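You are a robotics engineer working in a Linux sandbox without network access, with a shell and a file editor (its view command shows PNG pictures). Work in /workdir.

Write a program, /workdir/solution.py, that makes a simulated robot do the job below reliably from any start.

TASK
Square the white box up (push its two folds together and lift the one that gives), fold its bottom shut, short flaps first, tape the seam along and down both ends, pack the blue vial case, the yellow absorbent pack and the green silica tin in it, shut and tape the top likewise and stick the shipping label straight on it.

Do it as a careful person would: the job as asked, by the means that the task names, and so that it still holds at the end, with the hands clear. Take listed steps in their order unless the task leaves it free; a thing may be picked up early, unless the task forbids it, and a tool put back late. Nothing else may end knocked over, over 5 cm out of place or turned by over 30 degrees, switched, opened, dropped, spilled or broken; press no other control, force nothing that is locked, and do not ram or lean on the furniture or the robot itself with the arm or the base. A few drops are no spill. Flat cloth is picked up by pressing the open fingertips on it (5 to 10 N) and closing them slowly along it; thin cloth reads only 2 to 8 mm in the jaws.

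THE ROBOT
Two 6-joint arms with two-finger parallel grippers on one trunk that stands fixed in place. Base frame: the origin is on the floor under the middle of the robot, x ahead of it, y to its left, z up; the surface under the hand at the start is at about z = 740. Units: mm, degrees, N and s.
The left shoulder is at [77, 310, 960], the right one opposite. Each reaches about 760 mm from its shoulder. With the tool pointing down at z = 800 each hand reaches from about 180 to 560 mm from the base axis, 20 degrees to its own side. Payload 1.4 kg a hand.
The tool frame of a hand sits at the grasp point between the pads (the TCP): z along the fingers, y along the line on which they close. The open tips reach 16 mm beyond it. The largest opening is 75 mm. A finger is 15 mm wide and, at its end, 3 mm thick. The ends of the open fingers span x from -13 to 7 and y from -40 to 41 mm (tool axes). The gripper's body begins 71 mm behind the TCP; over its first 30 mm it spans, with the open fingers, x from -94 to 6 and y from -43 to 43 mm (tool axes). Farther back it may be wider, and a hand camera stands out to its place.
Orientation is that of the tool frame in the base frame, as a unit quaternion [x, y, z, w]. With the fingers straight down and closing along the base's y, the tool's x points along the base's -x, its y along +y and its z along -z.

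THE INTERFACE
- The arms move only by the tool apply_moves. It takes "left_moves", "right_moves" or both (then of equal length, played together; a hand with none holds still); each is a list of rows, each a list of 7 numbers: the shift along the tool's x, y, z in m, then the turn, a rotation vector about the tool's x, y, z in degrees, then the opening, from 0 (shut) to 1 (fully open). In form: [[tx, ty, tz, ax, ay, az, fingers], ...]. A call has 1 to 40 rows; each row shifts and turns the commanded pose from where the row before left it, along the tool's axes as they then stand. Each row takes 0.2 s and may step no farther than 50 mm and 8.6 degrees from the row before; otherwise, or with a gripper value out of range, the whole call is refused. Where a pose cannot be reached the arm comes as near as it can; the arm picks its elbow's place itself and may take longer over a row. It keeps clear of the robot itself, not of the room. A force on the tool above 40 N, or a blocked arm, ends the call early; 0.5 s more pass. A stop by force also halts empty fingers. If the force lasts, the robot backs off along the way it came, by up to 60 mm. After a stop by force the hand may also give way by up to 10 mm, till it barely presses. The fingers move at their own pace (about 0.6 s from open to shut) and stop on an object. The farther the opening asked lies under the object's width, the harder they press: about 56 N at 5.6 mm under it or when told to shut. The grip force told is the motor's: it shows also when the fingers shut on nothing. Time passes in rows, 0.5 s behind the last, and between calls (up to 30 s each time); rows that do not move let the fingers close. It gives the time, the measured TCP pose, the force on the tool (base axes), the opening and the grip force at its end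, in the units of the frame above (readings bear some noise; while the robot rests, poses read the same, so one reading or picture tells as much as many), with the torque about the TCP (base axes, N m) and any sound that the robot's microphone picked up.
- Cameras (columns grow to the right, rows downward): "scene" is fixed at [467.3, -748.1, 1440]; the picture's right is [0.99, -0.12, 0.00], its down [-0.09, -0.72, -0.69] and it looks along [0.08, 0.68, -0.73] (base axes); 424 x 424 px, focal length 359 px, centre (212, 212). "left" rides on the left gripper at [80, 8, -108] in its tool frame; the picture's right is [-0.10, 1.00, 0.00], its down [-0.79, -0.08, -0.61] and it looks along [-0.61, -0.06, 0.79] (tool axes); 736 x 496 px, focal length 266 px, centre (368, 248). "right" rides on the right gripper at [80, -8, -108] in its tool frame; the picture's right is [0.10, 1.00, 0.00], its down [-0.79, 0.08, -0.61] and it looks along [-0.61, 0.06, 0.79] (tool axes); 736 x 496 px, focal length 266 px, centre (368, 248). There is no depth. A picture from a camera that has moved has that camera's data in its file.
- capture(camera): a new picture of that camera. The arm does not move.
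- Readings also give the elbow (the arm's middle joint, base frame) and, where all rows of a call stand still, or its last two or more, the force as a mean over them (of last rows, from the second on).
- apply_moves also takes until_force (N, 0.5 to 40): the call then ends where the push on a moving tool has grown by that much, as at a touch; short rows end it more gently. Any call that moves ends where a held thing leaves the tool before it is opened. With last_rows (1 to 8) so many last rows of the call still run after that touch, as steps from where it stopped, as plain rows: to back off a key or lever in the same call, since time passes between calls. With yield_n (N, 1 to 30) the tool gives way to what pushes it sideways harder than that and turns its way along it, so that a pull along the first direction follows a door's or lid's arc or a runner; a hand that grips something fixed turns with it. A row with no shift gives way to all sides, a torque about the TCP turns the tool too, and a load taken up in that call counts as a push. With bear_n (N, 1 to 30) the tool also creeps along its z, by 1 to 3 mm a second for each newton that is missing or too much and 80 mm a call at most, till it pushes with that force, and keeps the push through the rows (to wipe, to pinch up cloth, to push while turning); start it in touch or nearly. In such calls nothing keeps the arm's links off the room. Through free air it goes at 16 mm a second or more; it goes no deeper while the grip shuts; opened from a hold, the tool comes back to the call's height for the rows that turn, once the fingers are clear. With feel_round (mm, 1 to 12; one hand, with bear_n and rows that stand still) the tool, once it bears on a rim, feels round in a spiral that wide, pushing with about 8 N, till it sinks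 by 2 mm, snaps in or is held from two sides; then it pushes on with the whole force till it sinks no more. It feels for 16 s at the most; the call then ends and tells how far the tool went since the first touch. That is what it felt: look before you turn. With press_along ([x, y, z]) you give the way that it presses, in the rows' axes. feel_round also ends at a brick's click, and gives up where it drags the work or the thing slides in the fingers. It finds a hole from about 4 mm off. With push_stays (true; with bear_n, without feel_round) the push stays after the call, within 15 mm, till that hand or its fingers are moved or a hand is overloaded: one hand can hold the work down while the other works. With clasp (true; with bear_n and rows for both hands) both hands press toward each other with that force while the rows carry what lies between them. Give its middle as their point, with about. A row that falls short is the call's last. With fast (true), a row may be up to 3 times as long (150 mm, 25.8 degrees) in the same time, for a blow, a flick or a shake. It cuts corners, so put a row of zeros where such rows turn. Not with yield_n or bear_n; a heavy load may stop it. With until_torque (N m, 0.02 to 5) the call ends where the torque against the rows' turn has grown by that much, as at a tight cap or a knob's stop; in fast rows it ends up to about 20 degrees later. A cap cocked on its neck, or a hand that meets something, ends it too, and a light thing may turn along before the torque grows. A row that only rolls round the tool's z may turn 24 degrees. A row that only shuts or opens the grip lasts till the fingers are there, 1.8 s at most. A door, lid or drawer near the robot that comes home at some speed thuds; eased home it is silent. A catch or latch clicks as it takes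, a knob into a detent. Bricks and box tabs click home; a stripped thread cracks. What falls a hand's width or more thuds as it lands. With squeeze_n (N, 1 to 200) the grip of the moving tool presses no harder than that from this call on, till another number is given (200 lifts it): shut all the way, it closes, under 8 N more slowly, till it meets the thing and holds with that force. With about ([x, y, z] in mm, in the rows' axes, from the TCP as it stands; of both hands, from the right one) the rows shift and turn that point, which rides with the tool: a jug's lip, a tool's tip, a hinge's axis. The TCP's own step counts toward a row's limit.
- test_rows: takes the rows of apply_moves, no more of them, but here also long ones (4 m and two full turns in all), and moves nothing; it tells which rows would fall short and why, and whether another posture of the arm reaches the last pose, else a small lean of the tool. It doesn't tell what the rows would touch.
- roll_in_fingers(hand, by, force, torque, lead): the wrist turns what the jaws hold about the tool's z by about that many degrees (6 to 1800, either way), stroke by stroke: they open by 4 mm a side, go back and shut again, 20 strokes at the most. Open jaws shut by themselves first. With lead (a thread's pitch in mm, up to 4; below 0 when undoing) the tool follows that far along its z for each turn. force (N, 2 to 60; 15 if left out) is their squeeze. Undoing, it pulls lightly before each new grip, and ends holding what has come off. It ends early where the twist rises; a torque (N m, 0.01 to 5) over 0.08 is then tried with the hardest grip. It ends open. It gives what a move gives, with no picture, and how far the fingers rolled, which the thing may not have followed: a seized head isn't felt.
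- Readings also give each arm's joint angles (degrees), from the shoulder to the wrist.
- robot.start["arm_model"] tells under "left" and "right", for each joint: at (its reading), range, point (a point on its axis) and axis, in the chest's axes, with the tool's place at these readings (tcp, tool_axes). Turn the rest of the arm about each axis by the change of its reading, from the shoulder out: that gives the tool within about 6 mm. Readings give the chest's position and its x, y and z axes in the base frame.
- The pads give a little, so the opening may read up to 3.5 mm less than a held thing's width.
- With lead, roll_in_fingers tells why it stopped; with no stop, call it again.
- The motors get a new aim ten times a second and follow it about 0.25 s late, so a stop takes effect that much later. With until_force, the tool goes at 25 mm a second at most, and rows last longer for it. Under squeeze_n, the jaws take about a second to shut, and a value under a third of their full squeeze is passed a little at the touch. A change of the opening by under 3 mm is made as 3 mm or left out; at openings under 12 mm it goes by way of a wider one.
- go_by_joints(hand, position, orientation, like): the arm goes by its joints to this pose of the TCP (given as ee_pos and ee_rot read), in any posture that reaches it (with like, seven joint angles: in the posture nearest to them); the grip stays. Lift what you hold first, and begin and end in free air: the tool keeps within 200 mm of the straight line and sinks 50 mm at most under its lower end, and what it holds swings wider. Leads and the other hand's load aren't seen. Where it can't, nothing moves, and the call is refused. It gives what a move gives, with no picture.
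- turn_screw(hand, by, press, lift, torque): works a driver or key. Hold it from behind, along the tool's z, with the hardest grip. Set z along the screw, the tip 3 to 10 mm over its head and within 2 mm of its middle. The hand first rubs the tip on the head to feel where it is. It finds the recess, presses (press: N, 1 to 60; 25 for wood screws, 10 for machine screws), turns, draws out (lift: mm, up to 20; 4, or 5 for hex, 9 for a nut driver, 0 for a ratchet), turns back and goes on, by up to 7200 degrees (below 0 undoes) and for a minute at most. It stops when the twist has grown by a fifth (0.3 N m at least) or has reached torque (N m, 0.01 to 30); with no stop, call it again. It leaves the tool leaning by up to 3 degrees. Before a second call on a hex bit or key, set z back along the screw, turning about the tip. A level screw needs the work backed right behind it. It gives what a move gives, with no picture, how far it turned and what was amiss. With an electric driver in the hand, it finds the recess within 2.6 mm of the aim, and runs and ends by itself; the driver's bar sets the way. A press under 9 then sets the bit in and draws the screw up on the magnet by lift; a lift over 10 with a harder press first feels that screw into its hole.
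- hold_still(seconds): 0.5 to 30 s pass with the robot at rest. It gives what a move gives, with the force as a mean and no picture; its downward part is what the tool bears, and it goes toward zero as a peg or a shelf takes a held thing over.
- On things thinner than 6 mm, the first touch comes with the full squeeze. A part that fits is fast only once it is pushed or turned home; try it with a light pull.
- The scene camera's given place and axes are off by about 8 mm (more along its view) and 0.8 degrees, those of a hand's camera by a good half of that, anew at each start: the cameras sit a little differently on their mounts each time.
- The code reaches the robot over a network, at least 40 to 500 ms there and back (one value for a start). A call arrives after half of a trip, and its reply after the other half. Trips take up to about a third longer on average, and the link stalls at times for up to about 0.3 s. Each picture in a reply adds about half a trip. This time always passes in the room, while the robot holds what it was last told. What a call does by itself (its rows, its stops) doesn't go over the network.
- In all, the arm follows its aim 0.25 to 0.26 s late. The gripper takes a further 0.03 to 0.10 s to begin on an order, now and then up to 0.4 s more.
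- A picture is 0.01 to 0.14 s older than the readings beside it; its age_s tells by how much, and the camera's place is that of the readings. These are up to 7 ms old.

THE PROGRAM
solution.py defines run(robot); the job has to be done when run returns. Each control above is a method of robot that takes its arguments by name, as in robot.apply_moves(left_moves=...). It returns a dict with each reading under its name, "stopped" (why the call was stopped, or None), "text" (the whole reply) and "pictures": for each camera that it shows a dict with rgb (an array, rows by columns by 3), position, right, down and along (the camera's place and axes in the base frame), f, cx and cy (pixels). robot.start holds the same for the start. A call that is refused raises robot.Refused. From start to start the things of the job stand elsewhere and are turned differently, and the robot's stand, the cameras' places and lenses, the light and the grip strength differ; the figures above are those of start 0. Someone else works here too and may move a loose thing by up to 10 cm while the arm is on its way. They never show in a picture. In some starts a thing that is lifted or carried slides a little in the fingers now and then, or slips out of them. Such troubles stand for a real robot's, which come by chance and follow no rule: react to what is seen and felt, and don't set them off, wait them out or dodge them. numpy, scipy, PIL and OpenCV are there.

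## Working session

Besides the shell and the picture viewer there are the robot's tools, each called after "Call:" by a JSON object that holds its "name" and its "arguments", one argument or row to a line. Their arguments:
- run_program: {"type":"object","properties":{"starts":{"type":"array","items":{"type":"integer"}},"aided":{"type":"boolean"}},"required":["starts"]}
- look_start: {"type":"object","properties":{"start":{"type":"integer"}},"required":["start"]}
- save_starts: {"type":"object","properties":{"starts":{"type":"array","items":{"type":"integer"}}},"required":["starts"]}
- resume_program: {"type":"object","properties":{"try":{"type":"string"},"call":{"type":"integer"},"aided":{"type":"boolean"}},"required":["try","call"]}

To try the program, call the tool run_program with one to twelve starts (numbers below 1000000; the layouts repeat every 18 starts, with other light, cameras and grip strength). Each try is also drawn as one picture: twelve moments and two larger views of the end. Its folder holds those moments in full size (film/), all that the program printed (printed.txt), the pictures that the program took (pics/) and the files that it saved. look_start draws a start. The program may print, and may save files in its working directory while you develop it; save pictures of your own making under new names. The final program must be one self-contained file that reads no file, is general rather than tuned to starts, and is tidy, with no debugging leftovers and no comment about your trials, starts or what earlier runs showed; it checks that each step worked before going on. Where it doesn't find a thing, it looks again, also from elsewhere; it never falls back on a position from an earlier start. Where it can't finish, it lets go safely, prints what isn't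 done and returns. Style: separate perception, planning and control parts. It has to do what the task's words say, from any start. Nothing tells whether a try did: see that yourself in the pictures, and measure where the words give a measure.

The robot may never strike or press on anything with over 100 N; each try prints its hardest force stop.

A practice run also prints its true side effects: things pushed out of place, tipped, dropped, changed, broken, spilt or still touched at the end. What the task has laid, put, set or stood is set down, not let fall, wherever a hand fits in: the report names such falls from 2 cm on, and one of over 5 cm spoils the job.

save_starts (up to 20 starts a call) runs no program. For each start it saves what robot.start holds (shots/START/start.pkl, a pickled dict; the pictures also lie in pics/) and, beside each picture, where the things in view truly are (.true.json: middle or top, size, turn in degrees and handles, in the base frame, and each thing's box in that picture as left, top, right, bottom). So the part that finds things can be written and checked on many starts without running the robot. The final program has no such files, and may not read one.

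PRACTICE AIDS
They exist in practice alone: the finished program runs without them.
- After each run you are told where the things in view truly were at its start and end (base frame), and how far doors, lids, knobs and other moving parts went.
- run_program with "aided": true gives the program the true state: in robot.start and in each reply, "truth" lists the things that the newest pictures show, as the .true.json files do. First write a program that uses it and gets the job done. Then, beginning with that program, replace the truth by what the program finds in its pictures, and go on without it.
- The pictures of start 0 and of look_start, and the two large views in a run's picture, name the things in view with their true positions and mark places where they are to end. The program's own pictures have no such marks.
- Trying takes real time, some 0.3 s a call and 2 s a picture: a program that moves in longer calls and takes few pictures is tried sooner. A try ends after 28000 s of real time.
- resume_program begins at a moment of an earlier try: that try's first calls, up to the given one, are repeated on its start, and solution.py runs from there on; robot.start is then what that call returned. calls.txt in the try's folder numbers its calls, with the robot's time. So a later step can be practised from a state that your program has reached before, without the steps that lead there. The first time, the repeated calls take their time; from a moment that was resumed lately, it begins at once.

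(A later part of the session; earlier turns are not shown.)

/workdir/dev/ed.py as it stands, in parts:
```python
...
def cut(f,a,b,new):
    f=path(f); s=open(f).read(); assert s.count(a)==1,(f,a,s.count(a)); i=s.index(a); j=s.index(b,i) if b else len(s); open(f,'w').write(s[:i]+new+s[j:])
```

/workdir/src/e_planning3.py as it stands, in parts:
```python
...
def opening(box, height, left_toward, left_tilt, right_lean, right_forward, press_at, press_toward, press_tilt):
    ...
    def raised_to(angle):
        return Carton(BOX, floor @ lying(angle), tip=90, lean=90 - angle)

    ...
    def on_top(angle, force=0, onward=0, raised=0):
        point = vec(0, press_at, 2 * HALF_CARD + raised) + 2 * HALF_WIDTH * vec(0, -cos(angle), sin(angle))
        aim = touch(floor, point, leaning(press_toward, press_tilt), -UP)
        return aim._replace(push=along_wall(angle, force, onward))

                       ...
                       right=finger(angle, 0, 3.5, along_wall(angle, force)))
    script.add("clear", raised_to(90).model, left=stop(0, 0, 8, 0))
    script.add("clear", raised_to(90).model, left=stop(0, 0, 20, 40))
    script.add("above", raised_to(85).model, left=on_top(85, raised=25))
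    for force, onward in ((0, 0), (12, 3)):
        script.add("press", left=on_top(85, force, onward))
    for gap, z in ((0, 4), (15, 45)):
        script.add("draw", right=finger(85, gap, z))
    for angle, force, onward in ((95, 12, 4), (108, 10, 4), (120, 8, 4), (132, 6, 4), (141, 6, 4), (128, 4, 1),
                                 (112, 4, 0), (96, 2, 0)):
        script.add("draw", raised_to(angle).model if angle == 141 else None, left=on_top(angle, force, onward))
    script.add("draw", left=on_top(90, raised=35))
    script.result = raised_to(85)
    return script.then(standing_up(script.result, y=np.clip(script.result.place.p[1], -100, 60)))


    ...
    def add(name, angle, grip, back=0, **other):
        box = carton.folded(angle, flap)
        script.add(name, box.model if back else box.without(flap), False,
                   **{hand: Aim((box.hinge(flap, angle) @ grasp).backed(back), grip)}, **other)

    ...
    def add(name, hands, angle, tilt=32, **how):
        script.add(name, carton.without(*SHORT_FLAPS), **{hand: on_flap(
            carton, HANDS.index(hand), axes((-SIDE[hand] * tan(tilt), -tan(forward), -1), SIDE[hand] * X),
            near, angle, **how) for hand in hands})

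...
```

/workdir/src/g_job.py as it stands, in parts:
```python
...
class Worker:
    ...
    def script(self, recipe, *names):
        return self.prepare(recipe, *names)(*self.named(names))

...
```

Call:
{"name": "run_program", "arguments": {
  "starts": [77,84],
  "aided": true
}}

```text
start 77: the program ran to its end; ended at 214 s after 93 calls; force stops 0; side effects: none; picture: runs/148_start77/film.png
truly, at the start (base frame, mm): white box middle [438.0, 32.0, 742.0], turned -107.0 degrees; blue vial case middle [534.0, 458.0, 759.0], turned 82.0 degrees; white box inside top [396.0, 45.0, 818.0], turned -107.0 degrees; yellow absorbent pack middle [338.0, 268.0, 755.0], turned 180.0 degrees; green silica tin middle [335.0, -242.0, 758.0], turned -113.0 degrees; shipping label middle [591.0, 262.0, 815.0], turned -60.0 degrees; white box back bottom flap middle [310.0, -86.0, 751.0], turned to 0.0 degrees (shut 90.0, open 0.0); white box right bottom flap middle [304.0, -120.0, 744.0], turned to -0.0 degrees (shut 90.0, open 0.0); white box front bottom flap middle [353.0, 58.0, 742.0], turned to 0.0 degrees (shut 90.0, open 0.0); white box left bottom flap middle [367.0, 90.0, 748.0], turned to 0.0 degrees (shut 90.0, open 0.0); white box back wall middle [395.0, -111.0, 751.0], turned to 178.0 degrees (shut 90.0, open 0.0); white box right wall middle [385.0, -145.0, 744.0], turned to 2.0 degrees (shut 90.0, open 0.0); white box left wall middle [448.0, 66.0, 748.0], turned to 2.0 degrees (shut 90.0, open 0.0); white box back top flap middle [480.0, -137.0, 751.0], turned to 0.0 degrees (shut 90.0, open 0.0); white box right top flap middle [467.0, -169.0, 744.0], turned to -0.0 degrees (shut 90.0, open 0.0); white box front top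 flap middle [523.0, 7.0, 742.0], turned to 0.0 degrees (shut 90.0, open 0.0)
truly, at the end (base frame, mm): white box middle [439.0, 65.0, 742.0], turned -72.0 degrees; blue vial case middle [534.0, 458.0, 759.0], turned 82.0 degrees; white box inside top [397.0, 51.0, 818.0], turned -72.0 degrees; yellow absorbent pack middle [338.0, 268.0, 755.0], turned 180.0 degrees; white box left bottom flap middle [325.0, 140.0, 819.0], turned to 0.0 degrees (shut 90.0, open 0.0); white box left wall middle [406.0, 167.0, 819.0], turned to 86.5 degrees (shut 90.0, open 0.0); white box back bottom flap middle [358.0, 28.0, 895.0], turned to 0.0 degrees (shut 90.0, open 0.0); white box back wall middle [442.0, 56.0, 895.0], turned to 93.5 degrees (shut 90.0, open 0.0); white box left top flap middle [486.0, 193.0, 819.0], turned to 0.0 degrees (shut 90.0, open 0.0); white box right bottom flap middle [395.0, -72.0, 818.0], turned to -0.0 degrees (shut 90.0, open 0.0); white box back top flap middle [526.0, 84.0, 895.0], turned to 0.0 degrees (shut 90.0, open 0.0); white box right wall middle [476.0, -46.0, 818.0], turned to 86.5 degrees (shut 90.0, open 0.0); white box front bottom flap middle [355.0, 37.0, 742.0], turned to 0.0 degrees (shut 90.0, open 0.0); white box front top flap middle [524.0, 92.0, 742.0], turned to 0.0 degrees (shut 90.0, open 0.0); white box right top flap middle [556.0, -19.0, 818.0], turned to -0.0 degrees (shut 90.0, open 0.0); label feeder middle [614.0, 275.0, 777.0], turned -60.0 degrees
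truly, parts that move: white box back bottom flap turns from 90 (shut) to 0 (open) degrees: 0 at the start, 0 to 0 on the way, 0 at the end; white box right bottom flap turns from 90 (shut) to 0 (open) degrees: -0 at the start, -0 to -0 on the way, -0 at the end; white box front bottom flap turns from 90 (shut) to 0 (open) degrees: 0 at the start, 0 to 0 on the way, 0 at the end; white box left bottom flap turns from 90 (shut) to 0 (open) degrees: 0 at the start, 0 to 0 on the way, 0 at the end; white box back wall turns from 90 (shut) to 0 (open) degrees: 178 at the start, 45 to 178 on the way, 93.5 at the end; white box right wall turns from 90 (shut) to 0 (open) degrees: 2 at the start, 2 to 135 on the way, 86.5 at the end; white box left wall turns from 90 (shut) to 0 (open) degrees: 2 at the start, 2 to 135 on the way, 86.5 at the end; white box back top flap turns from 90 (shut) to 0 (open) degrees: 0 at the start, 0 to 0 on the way, 0 at the end
 opening ->(450,-73,11) w3.2 38s [' tin'] xtures/0@then30=3
 setting_aside  w0.0 1s  
  [51] t pack NOT FOUND, guess (326,277,0) T (338,268,180) z755 0s
  [51] ca tin (341,-459,-20) T (336,-464,-134) z758 0s
 opening ->(461,-7,18) w3.2 13s  xtures/0@then30=3
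 dragging  w0.0 0s  
  [57] feeder (609,289,31) T (614,275,30) z777 0s
  [57] at box (412,-31,-15) T (416,-40,-17) 0s
  [64] at box (460,-2,18) T  1s
 opening  w3.2 1s  xtures/0@then30=3
  [70] feeder NOT FOUND, guess (609,289,31) T (614,275,30) z777 0s
  [70] at box (460,-2,19) T (463,-15,17) 0s
raised (440,61,107) z820 tip90 wall86  miss [-1.8 -0.  -1.1] push [-0.1  1.2 -4. ]
cleared (440,62,107) z818 tip90 wall86  miss [ 0.2 -0.3 -1.3] push [-1.1  2.8  4. ]
pressed (440,62,108) z818 tip90 wall86  miss [-2.1  3.9 -3.1] push [ -1.3   3.2 -10.6]
right off (440,61,108) z818 tip90 wall85  miss [-1.3  1.7 -3. ] push [-1.6  4.6 -8.9]
120 (424,109,108) z804 tip90 wall127  miss [-4.5  8.5 -9. ] push [-0.9  0.1 -0.7]
141 (422,118,108) z796 tip90 wall135  miss [  3.1 -13.9  10.3] push [  1.3   0.8 -12.1]
off (440,60,108) z818 tip90 wall86  miss [ 0.5 -1.1 -0.3] push [-0.5  0.6  1.4]
rest (440,60,108) z818 tip90 wall86  miss [-0.4 -1.6 -1.1] push [-1.8  1.6  3.4]
== 0 call 93 t=213
END cpu 71

start 84: the program ran to its end; ended at 150 s after 69 calls; force stops 0; side effects: none; picture: runs/148_start84/film.png
truly, at the start (base frame, mm): white box middle [445.0, -75.0, 742.0], turned -90.0 degrees; blue vial case middle [428.0, 196.0, 759.0], turned 84.0 degrees; white box inside top [400.0, -75.0, 818.0], turned -90.0 degrees; yellow absorbent pack middle [333.0, 262.0, 755.0], turned -173.0 degrees; green silica tin middle [350.0, -415.0, 758.0], turned -90.0 degrees; shipping label middle [565.0, 190.0, 815.0], turned -90.0 degrees; white box back bottom flap middle [356.0, -225.0, 751.0], turned to 0.0 degrees (shut 90.0, open 0.0); white box front bottom flap middle [356.0, -75.0, 742.0], turned to 0.0 degrees (shut 90.0, open 0.0); white box left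 bottom flap middle [360.0, -40.0, 748.0], turned to 0.0 degrees (shut 90.0, open 0.0); white box back wall middle [445.0, -225.0, 751.0], turned to 178.0 degrees (shut 90.0, open 0.0); white box left wall middle [445.0, -40.0, 748.0], turned to 2.0 degrees (shut 90.0, open 0.0); white box right wall middle [445.0, -260.0, 744.0], turned to 2.0 degrees (shut 90.0, open 0.0); white box back top flap middle [534.0, -225.0, 751.0], turned to 0.0 degrees (shut 90.0, open 0.0); white box front top flap middle [534.0, -75.0, 742.0], turned to 0.0 degrees (shut 90.0, open 0.0); white box left top flap middle [530.0, -40.0, 748.0], turned to 0.0 degrees (shut 90.0, open 0.0); label feeder middle [591.0, 190.0, 777.0], turned -90.0 degrees
truly, at the end (base frame, mm): white box middle [477.0, -119.0, 742.0], turned -75.0 degrees; blue vial case middle [428.0, 196.0, 759.0], turned 84.0 degrees; white box inside top [434.0, -131.0, 818.0], turned -75.0 degrees; yellow absorbent pack middle [333.0, 262.0, 755.0], turned -173.0 degrees; green silica tin middle [350.0, -415.0, 758.0], turned -90.0 degrees; shipping label middle [565.0, 190.0, 815.0], turned -90.0 degrees; white box back bottom flap middle [394.0, -153.0, 895.0], turned to 0.0 degrees (shut 90.0, open 0.0); white box right bottom flap middle [425.0, -255.0, 818.0], turned to 0.0 degrees (shut 90.0, open 0.0); white box back wall middle [480.0, -131.0, 895.0], turned to 94.5 degrees (shut 90.0, open 0.0); white box right wall middle [507.0, -233.0, 818.0], turned to 85.5 degrees (shut 90.0, open 0.0); white box left bottom flap middle [368.0, -39.0, 819.0], turned to 0.0 degrees (shut 90.0, open 0.0); white box front bottom flap middle [391.0, -142.0, 742.0], turned to 0.0 degrees (shut 90.0, open 0.0); white box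 back top flap middle [566.0, -108.0, 895.0], turned to 0.0 degrees (shut 90.0, open 0.0); white box left wall middle [450.0, -17.0, 819.0], turned to 85.5 degrees (shut 90.0, open 0.0); white box right top flap middle [590.0, -211.0, 818.0], turned to 0.0 degrees (shut 90.0, open 0.0); label feeder middle [591.0, 190.0, 777.0], turned -90.0 degrees
truly, parts that move: white box back bottom flap turns from 90 (shut) to 0 (open) degrees: 0 at the start, 0 to 0 on the way, 0 at the end; white box front bottom flap turns from 90 (shut) to 0 (open) degrees: 0 at the start, 0 to 0 on the way, 0 at the end; white box left bottom flap turns from 90 (shut) to 0 (open) degrees: 0 at the start, 0 to 0 on the way, 0 at the end; white box back wall turns from 90 (shut) to 0 (open) degrees: 178 at the start, 45 to 178 on the way, 94.5 at the end; white box left wall turns from 90 (shut) to 0 (open) degrees: 2 at the start, 2 to 135 on the way, 85.5 at the end; white box right wall turns from 90 (shut) to 0 (open) degrees: 2 at the start, 2 to 135 on the way, 85.5 at the end; white box back top flap turns from 90 (shut) to 0 (open) degrees: 0 at the start, 0 to 0 on the way, 0 at the end; white box front top flap turns from 90 (shut) to 0 (open) degrees: 0 at the start, 0 to 0 on the way, 0 at the end
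 opening ->(499,-193,20) w3.0 12s  xtures/0@then30=3
 dragging  w0.2 0s  
 opening  w3.0 0s  xtures/0@then30=3
  [48] at box (497,-187,19) T (506,-189,20) 1s
raised (482,-118,109) z819 tip90 wall82  miss [ 0.1  1.7 -0.7] push [-0.2 -0.6 -6.5]
cleared (482,-118,109) z818 tip90 wall82  miss [ 0.4 -0.4 -1.8] push [-0.3  2.   3.1]
pressed (482,-116,109) z818 tip90 wall83  miss [-3.5  4.  -5.3] push [ -0.3   3.3 -10.1]
right off (482,-117,109) z818 tip90 wall82  miss [-3.3  3.5 -4.5] push [ -0.4   3.3 -10.5]
120 (467,-75,109) z804 tip90 wall127  miss [ -8.1   8.7 -10.3] push [ 1.6 -1.  -4.7]
141 (464,-66,109) z801 tip90 wall135  miss [-0.4 -8.4  8.2] push [ 1.6 -0.3 -9.9]
off (478,-125,105) z818 tip90 wall86  miss [1.5 0.4 1.9] push [-0.5 -0.8 -1.6]
rest (478,-125,105) z818 tip90 wall86  miss [-1.8 -0.5  0.6] push [ 2.2 -0.6 -3.3]
== 0 call 69 t=150
END cpu 29
```

```bash
cd /workdir; export OMP_NUM_THREADS=1; cat > dev/t.py <<'E'
from ed import *
cut('e_planning3.py','''    for angle, force, onward in ((95, 12, 4)''','''    script.add("draw", left=on_top(90, raised=35))''','''    for angle, force, onward in ((95, 12, 3), (108, 10, 3), (120, 8, 3), (130, 6, 2), (137, 6, 2), (126, 4, 1),
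                                 (112, 4, 0), (96, 2, 0)):
        script.add("draw", raised_to(angle).model if angle == 137 else None, left=on_top(angle, force, onward))
''')
E
PYTHONPATH=dev python dev/t.py; python dev/lint.py; python dev/mk.py; sed -n 360,610p src/g_job.py
```

```text
unused []
dups []
3001 lines

    def bend(self, recipe, hand, flap):
        script = self.script(recipe.given(hand=hand, flap=flap), BOX)
        self.bench.put(script.result)
        self.arms.follow(script["take"], 10)
        self.arms.follow(script["bend"], 6, 4, squeeze=25)
        self.arms.follow(script["leave"], 12)

    def least_folded(self, flaps):
        """The smallest angle by which some flaps are seen to be folded in, once the hands are out of the way."""
        self.change_box(in_doubt=flaps)
        self.travel(**REST)
        self.see(BOX)
        return min(self.box.flaps[flap] for flap in flaps)

    def push_flaps(self, recipe):
        script = self.script(recipe, BOX)
        self.change_box(in_doubt=script.result.in_doubt)
        self.arms.follow(script["fold"], 6, 4)
        self.bench.put(script.result)
        self.arms.follow(script["leave"], 10, 4)
        return self.least_folded(script.result.in_doubt)

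    def bend_short(self):
        for hand, flap in zip(HANDS, SHORT_FLAPS):
            if self.box.flaps[flap] < 10:
                self.bend(bending_short, hand, flap)
        return self.least_folded(SHORT_FLAPS)

    def fold_short(self):
        """The long flaps on which the box has stood may lean in and catch the short ones; they are then splayed."""
        self.make_room(folding_short, BOX)
        if self.bend_short() < 7 and self.box.bottom_shut:
            for flap in LONG_FLAPS:
                self.bend(splaying, "left", flap)
            self.bend_short()
        if self.push_flaps(folding_short) < 70:
            raise Trouble("a short flap has sprung back too far")
        self.bench.put(self.box.folded(90, *SHORT_FLAPS))

    def fold_long(self):
        for flap in LONG_FLAPS:
            if self.box.flaps[flap] < 20:
                self.bend(bending_long, "left", flap)
        if self.push_flaps(folding_long) < 36:
            raise Trouble("a long flap has sprung back too far")

    def shut_and_tape(self):
        if GUN not in self.homes:
            self.park_gun()
        if self.box.flaps != SHUT:
            self.make_room(taping.given(grasp=WORKING_GRASP), BOX, GUN)
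            if min(self.box.flaps[2:]) < 36:
                self.fold_long()
                self.make_room(taping.given(grasp=WORKING_GRASP), BOX, GUN)
            self.pick_up(GUN, "right", self.script_for_gun(taking_gun))
            self.check_gun()
            self.tape()
            self.put_back("right")
            self.see(GUN)
        box = self.see(BOX).frame
        if self.taped_share(box @ SEAM) < 0.8 or self.taped_share(box @ TAIL) < 0.5:
            self.bench.put(self.box.expected(65, *LONG_FLAPS))
            raise Trouble("the tape does not cover the seam")

    def park_gun(self):
        """Where the gun cannot be gripped, it is first slid nearer."""
        for _ in range(4):
            try:
                return self.move_thing(GUN, "right", self.script(parking_gun, GUN))
            except NoRoom:
                self.haul_gun()
        raise NoRoom("there is no room to grip the tape gun")

    def haul_gun(self):
        script = self.script(hauling_gun, GUN)
        self.homes.setdefault(GUN, self.things[GUN].place)
        self.arms.follow(script["take"], 5)
        self.arms.grip(30, right=0.0)
        if self.arms.width("right") < 15:
            raise Trouble("the fingers have missed the boss of the tape gun")
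        self.arms.follow(script["haul"], 5)
        self.bench.put(script.result)
        self.arms.follow(script["leave"], 8)
        self.see(GUN)

    def script_for_gun(self, recipe, *beside):
        try:
            return self.script(recipe, *beside, GUN)
        except NoRoom:
            self.park_gun()
            return self.script(recipe, *beside, GUN)

    def check_gun(self):
        hub = self.arms.tool("right") @ self.arms.load["right"].grasp.inverse @ Frame(HUB)
        if self.arms.width("right") > HOLDING[GUN].width + 2 or slide_in_jaws(hub, *self.eyes.look("right")) > 8:
            raise Trouble("the tape gun has slid in the fingers")

    def check_box(self, views):
        before = self.box
        if not self.bench.find(BOX, views) or has_moved(before, self.box):
            raise Trouble("the box has been moved")

    def true_grasp(self):
        """The grasp of the gun, corrected across the seam by how the left hand's camera sees its tape."""
        grasp = self.arms.load["right"].grasp
        view = self.eyes.look("left", hiding=["left"])
        self.check_box(view + self.eyes.look("scene"))
        held = self.arms.aim["right"].tool @ grasp.inverse
        off = fit_across(LOOSE_TAPE.at(held), held.R[:, 2], view, self.box.model.blocks)
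        if off is None:
            raise Trouble("the tape is not to be seen in the gun")
        return grasp.shifted(-off * UP)

    def tape(self):
        gun, grasp = self.arms.load["right"]
        plan = self.planner(self.box, gun).plan(taping.given(grasp=grasp).here())
        self.travel(**plan.script["ready"][0].aims)
        self.check_gun()
        recipe = taping.given(grasp=self.true_grasp()).like(plan.values).here()
        recipe = recipe.given(**self.planner(self.box, gun).plan(recipe).values)
        self.change_box(in_doubt=LONG_FLAPS)
        self.start_tape(partial(recipe, self.box, gun))
        self.finish_tape(partial(recipe, crept(self.box, self.eyes.look("scene"), self.bench.blocks(BOX)), gun))
        self.change_box(flaps=SHUT, in_doubt=())

    def start_tape(self, script_of):
        """Runs the tape up the first end wall and far enough along the seam to hold the flaps, and changes the hold."""
        script = script_of()
        self.arms.follow(script["ready"], 8)
        self.arms.follow(script["hold"], 4)
        self.arms.follow(script["wall"] + script["corner"], 4)
        if "rip" not in self.arms.heard:
            raise Trouble("the tape has not taken hold on the end wall")
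        self.arms.follow(script["start"], 4)
        for clearance in (24, 38, None):
            if self.arms.lag("right") < 45:
                break
            if not clearance:
                raise Trouble("the roller is caught on the edge of the box")
            self.arms.follow(script_of(clearance=clearance)["corner"] + script["start"], 4)
        self.arms.follow(script["let go"], 8)
        swap = script["swap"][0]
        self.arms.travel(self.bench.blocks(BOX) + swap.worked.blocks, left=swap.aims["left"])
        self.arms.follow(script["brace"], 8)

    def finish_tape(self, script_of):
        """Runs the tape along the rest of the seam and down the second end wall, and cuts it off."""
        script = script_of()
        self.arms.follow(script["finish"] + script["down"], 4)
        for clearance in (24, 38):
            if self.arms.lag("right") > 35:
                script = script_of(clearance=clearance)
                self.arms.follow(script["down"], 4)
        self.arms.follow(script["cut"], 4)
        self.arms.follow(script["leave"], 8)

    def return_gun(self):
        home = self.things[GUN].at(self.homes[GUN])
        if has_moved(home, self.things[GUN]):
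            self.move_thing(GUN, "right", self.script_for_gun(returning_gun.given(home=home.place), BOX))
        if has_moved(home, self.things[GUN], 30, 15):
            raise Trouble("the tape gun is not back in its place")

    def prepare_packing(self, name):
        """An item that cannot be gripped in a way that suits the box is first laid elsewhere."""
        base = self.packed[CASE].size[2] if name == TIN else 0
        for _ in range(3):
            try:
                return self.prepare(packing.given(hand=nearer_hand(self.things[name]), base=base), BOX, name)
            except NoRoom:
                self.set_aside(name, bulk(self.box.model))
        raise NoRoom(f"there is no room to pack the {name}")

    def carry_in(self, name):
        recipe = self.prepare_packing(name)
        item, hand = self.things[name], recipe.values["hand"]
        script = recipe(self.box, item)
        self.pick_up(name, hand, script)
        self.travel(**{hand: script["above"][0].aims[hand]._replace(grip=0.0)})
        self.check_hold(hand)
        self.check_box(self.eyes.look())
        script = recipe(self.box, item)
        way_in = [pose.aims[hand]._replace(grip=0.0) for pose in script["above"] + script["lower"]]
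        self.arms.move(10, **{hand: way_in[:-1]})
        self.arms.move(5, **{hand: way_in[-1]})
        self.arms.load[hand], self.packed[name] = None, item
        self.arms.grip(**{hand: script["leave"][0].aims[hand].grip})
        self.arms.follow(script["leave"], 12)

    def pack(self, name):
        if name in self.things:
            self.carry_in(name)
        view = self.eyes.look(self.prepare(peering, BOX).values["hand"])
        if (share_coloured(self.box.frame @ INSIDE, MODELS[name].colours[0], view, ()) or 0) < 0.005:
            self.packed.pop(name, None)
            raise Trouble(f"the {name} is not to be seen in the box")
        self.packed.setdefault(name, Item(name, self.box.place))

    def peel_label(self):
        recipe = self.make_room(peeling, FEEDER)
        self.make_room(labelling.given(grasp=recipe(self.things[FEEDER]).grasp), BOX)
        script = self.script(peeling.like(recipe.values).given(flipped=recipe.values["flipped"]), FEEDER)
        feeder = self.things[FEEDER].place
        self.arms.follow(script["take"], 5)
        self.arms.grip(left=0.0)
        if self.arms.width("left") > 1.5:
            raise Trouble("the fingers have caught the feeder's edge")
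        self.arms.follow(script["peel"], 5)
        if (share_coloured(feeder @ LABEL_BED, "pale", self.eyes.look("left"), ()) or 0) > 0.35:
            raise Trouble("the label has not come off the feeder")
        self.bench.put(Thing(BARE_FEEDER, self.things.pop(FEEDER).place))
        self.arms.load["left"] = Load(Thing(LABEL, feeder), script.grasp)

    def lay_label(self):
        script = self.script(labelling.given(grasp=self.arms.load["left"].grasp).here(), BOX)
        self.arms.load["left"] = None
        self.arms.follow(script["lay"], 4)
        self.arms.follow(script["press"], 6)
        self.arms.follow(script["let go"], 4)
        self.travel(**script["away"][0].aims)
        self.arms.follow(script["dab"], 14)
        self.travel(**REST)

    def stick_label(self):
        if FEEDER in self.things:
            self.peel_label()
        if self.arms.load["left"]:
            self.lay_label()
        box = self.see(BOX).frame
        if all(self.taped_share(box @ (UNDER_LABEL * vec(1, half, 1))) > 0.15 for half in (-1, 1)):
            raise Trouble("the label is not where it should be on the box")


def run(robot):
    job = Job(robot)
    steps = job.steps()
    try:
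        while steps:
            job.persist(steps[0][1])
            steps.pop(0)
    except Exception as failure:
        print(f"Giving up, as {failure}. Not done: " + "; ".join(what for what, _ in steps) + ".")
        for tidy in (job.let_go, job.return_gun) if job.homes.get(GUN) else (job.let_go,):
            with suppress(Exception):
                tidy()
    else:
        print("The box is packed, taped and labelled.")
```

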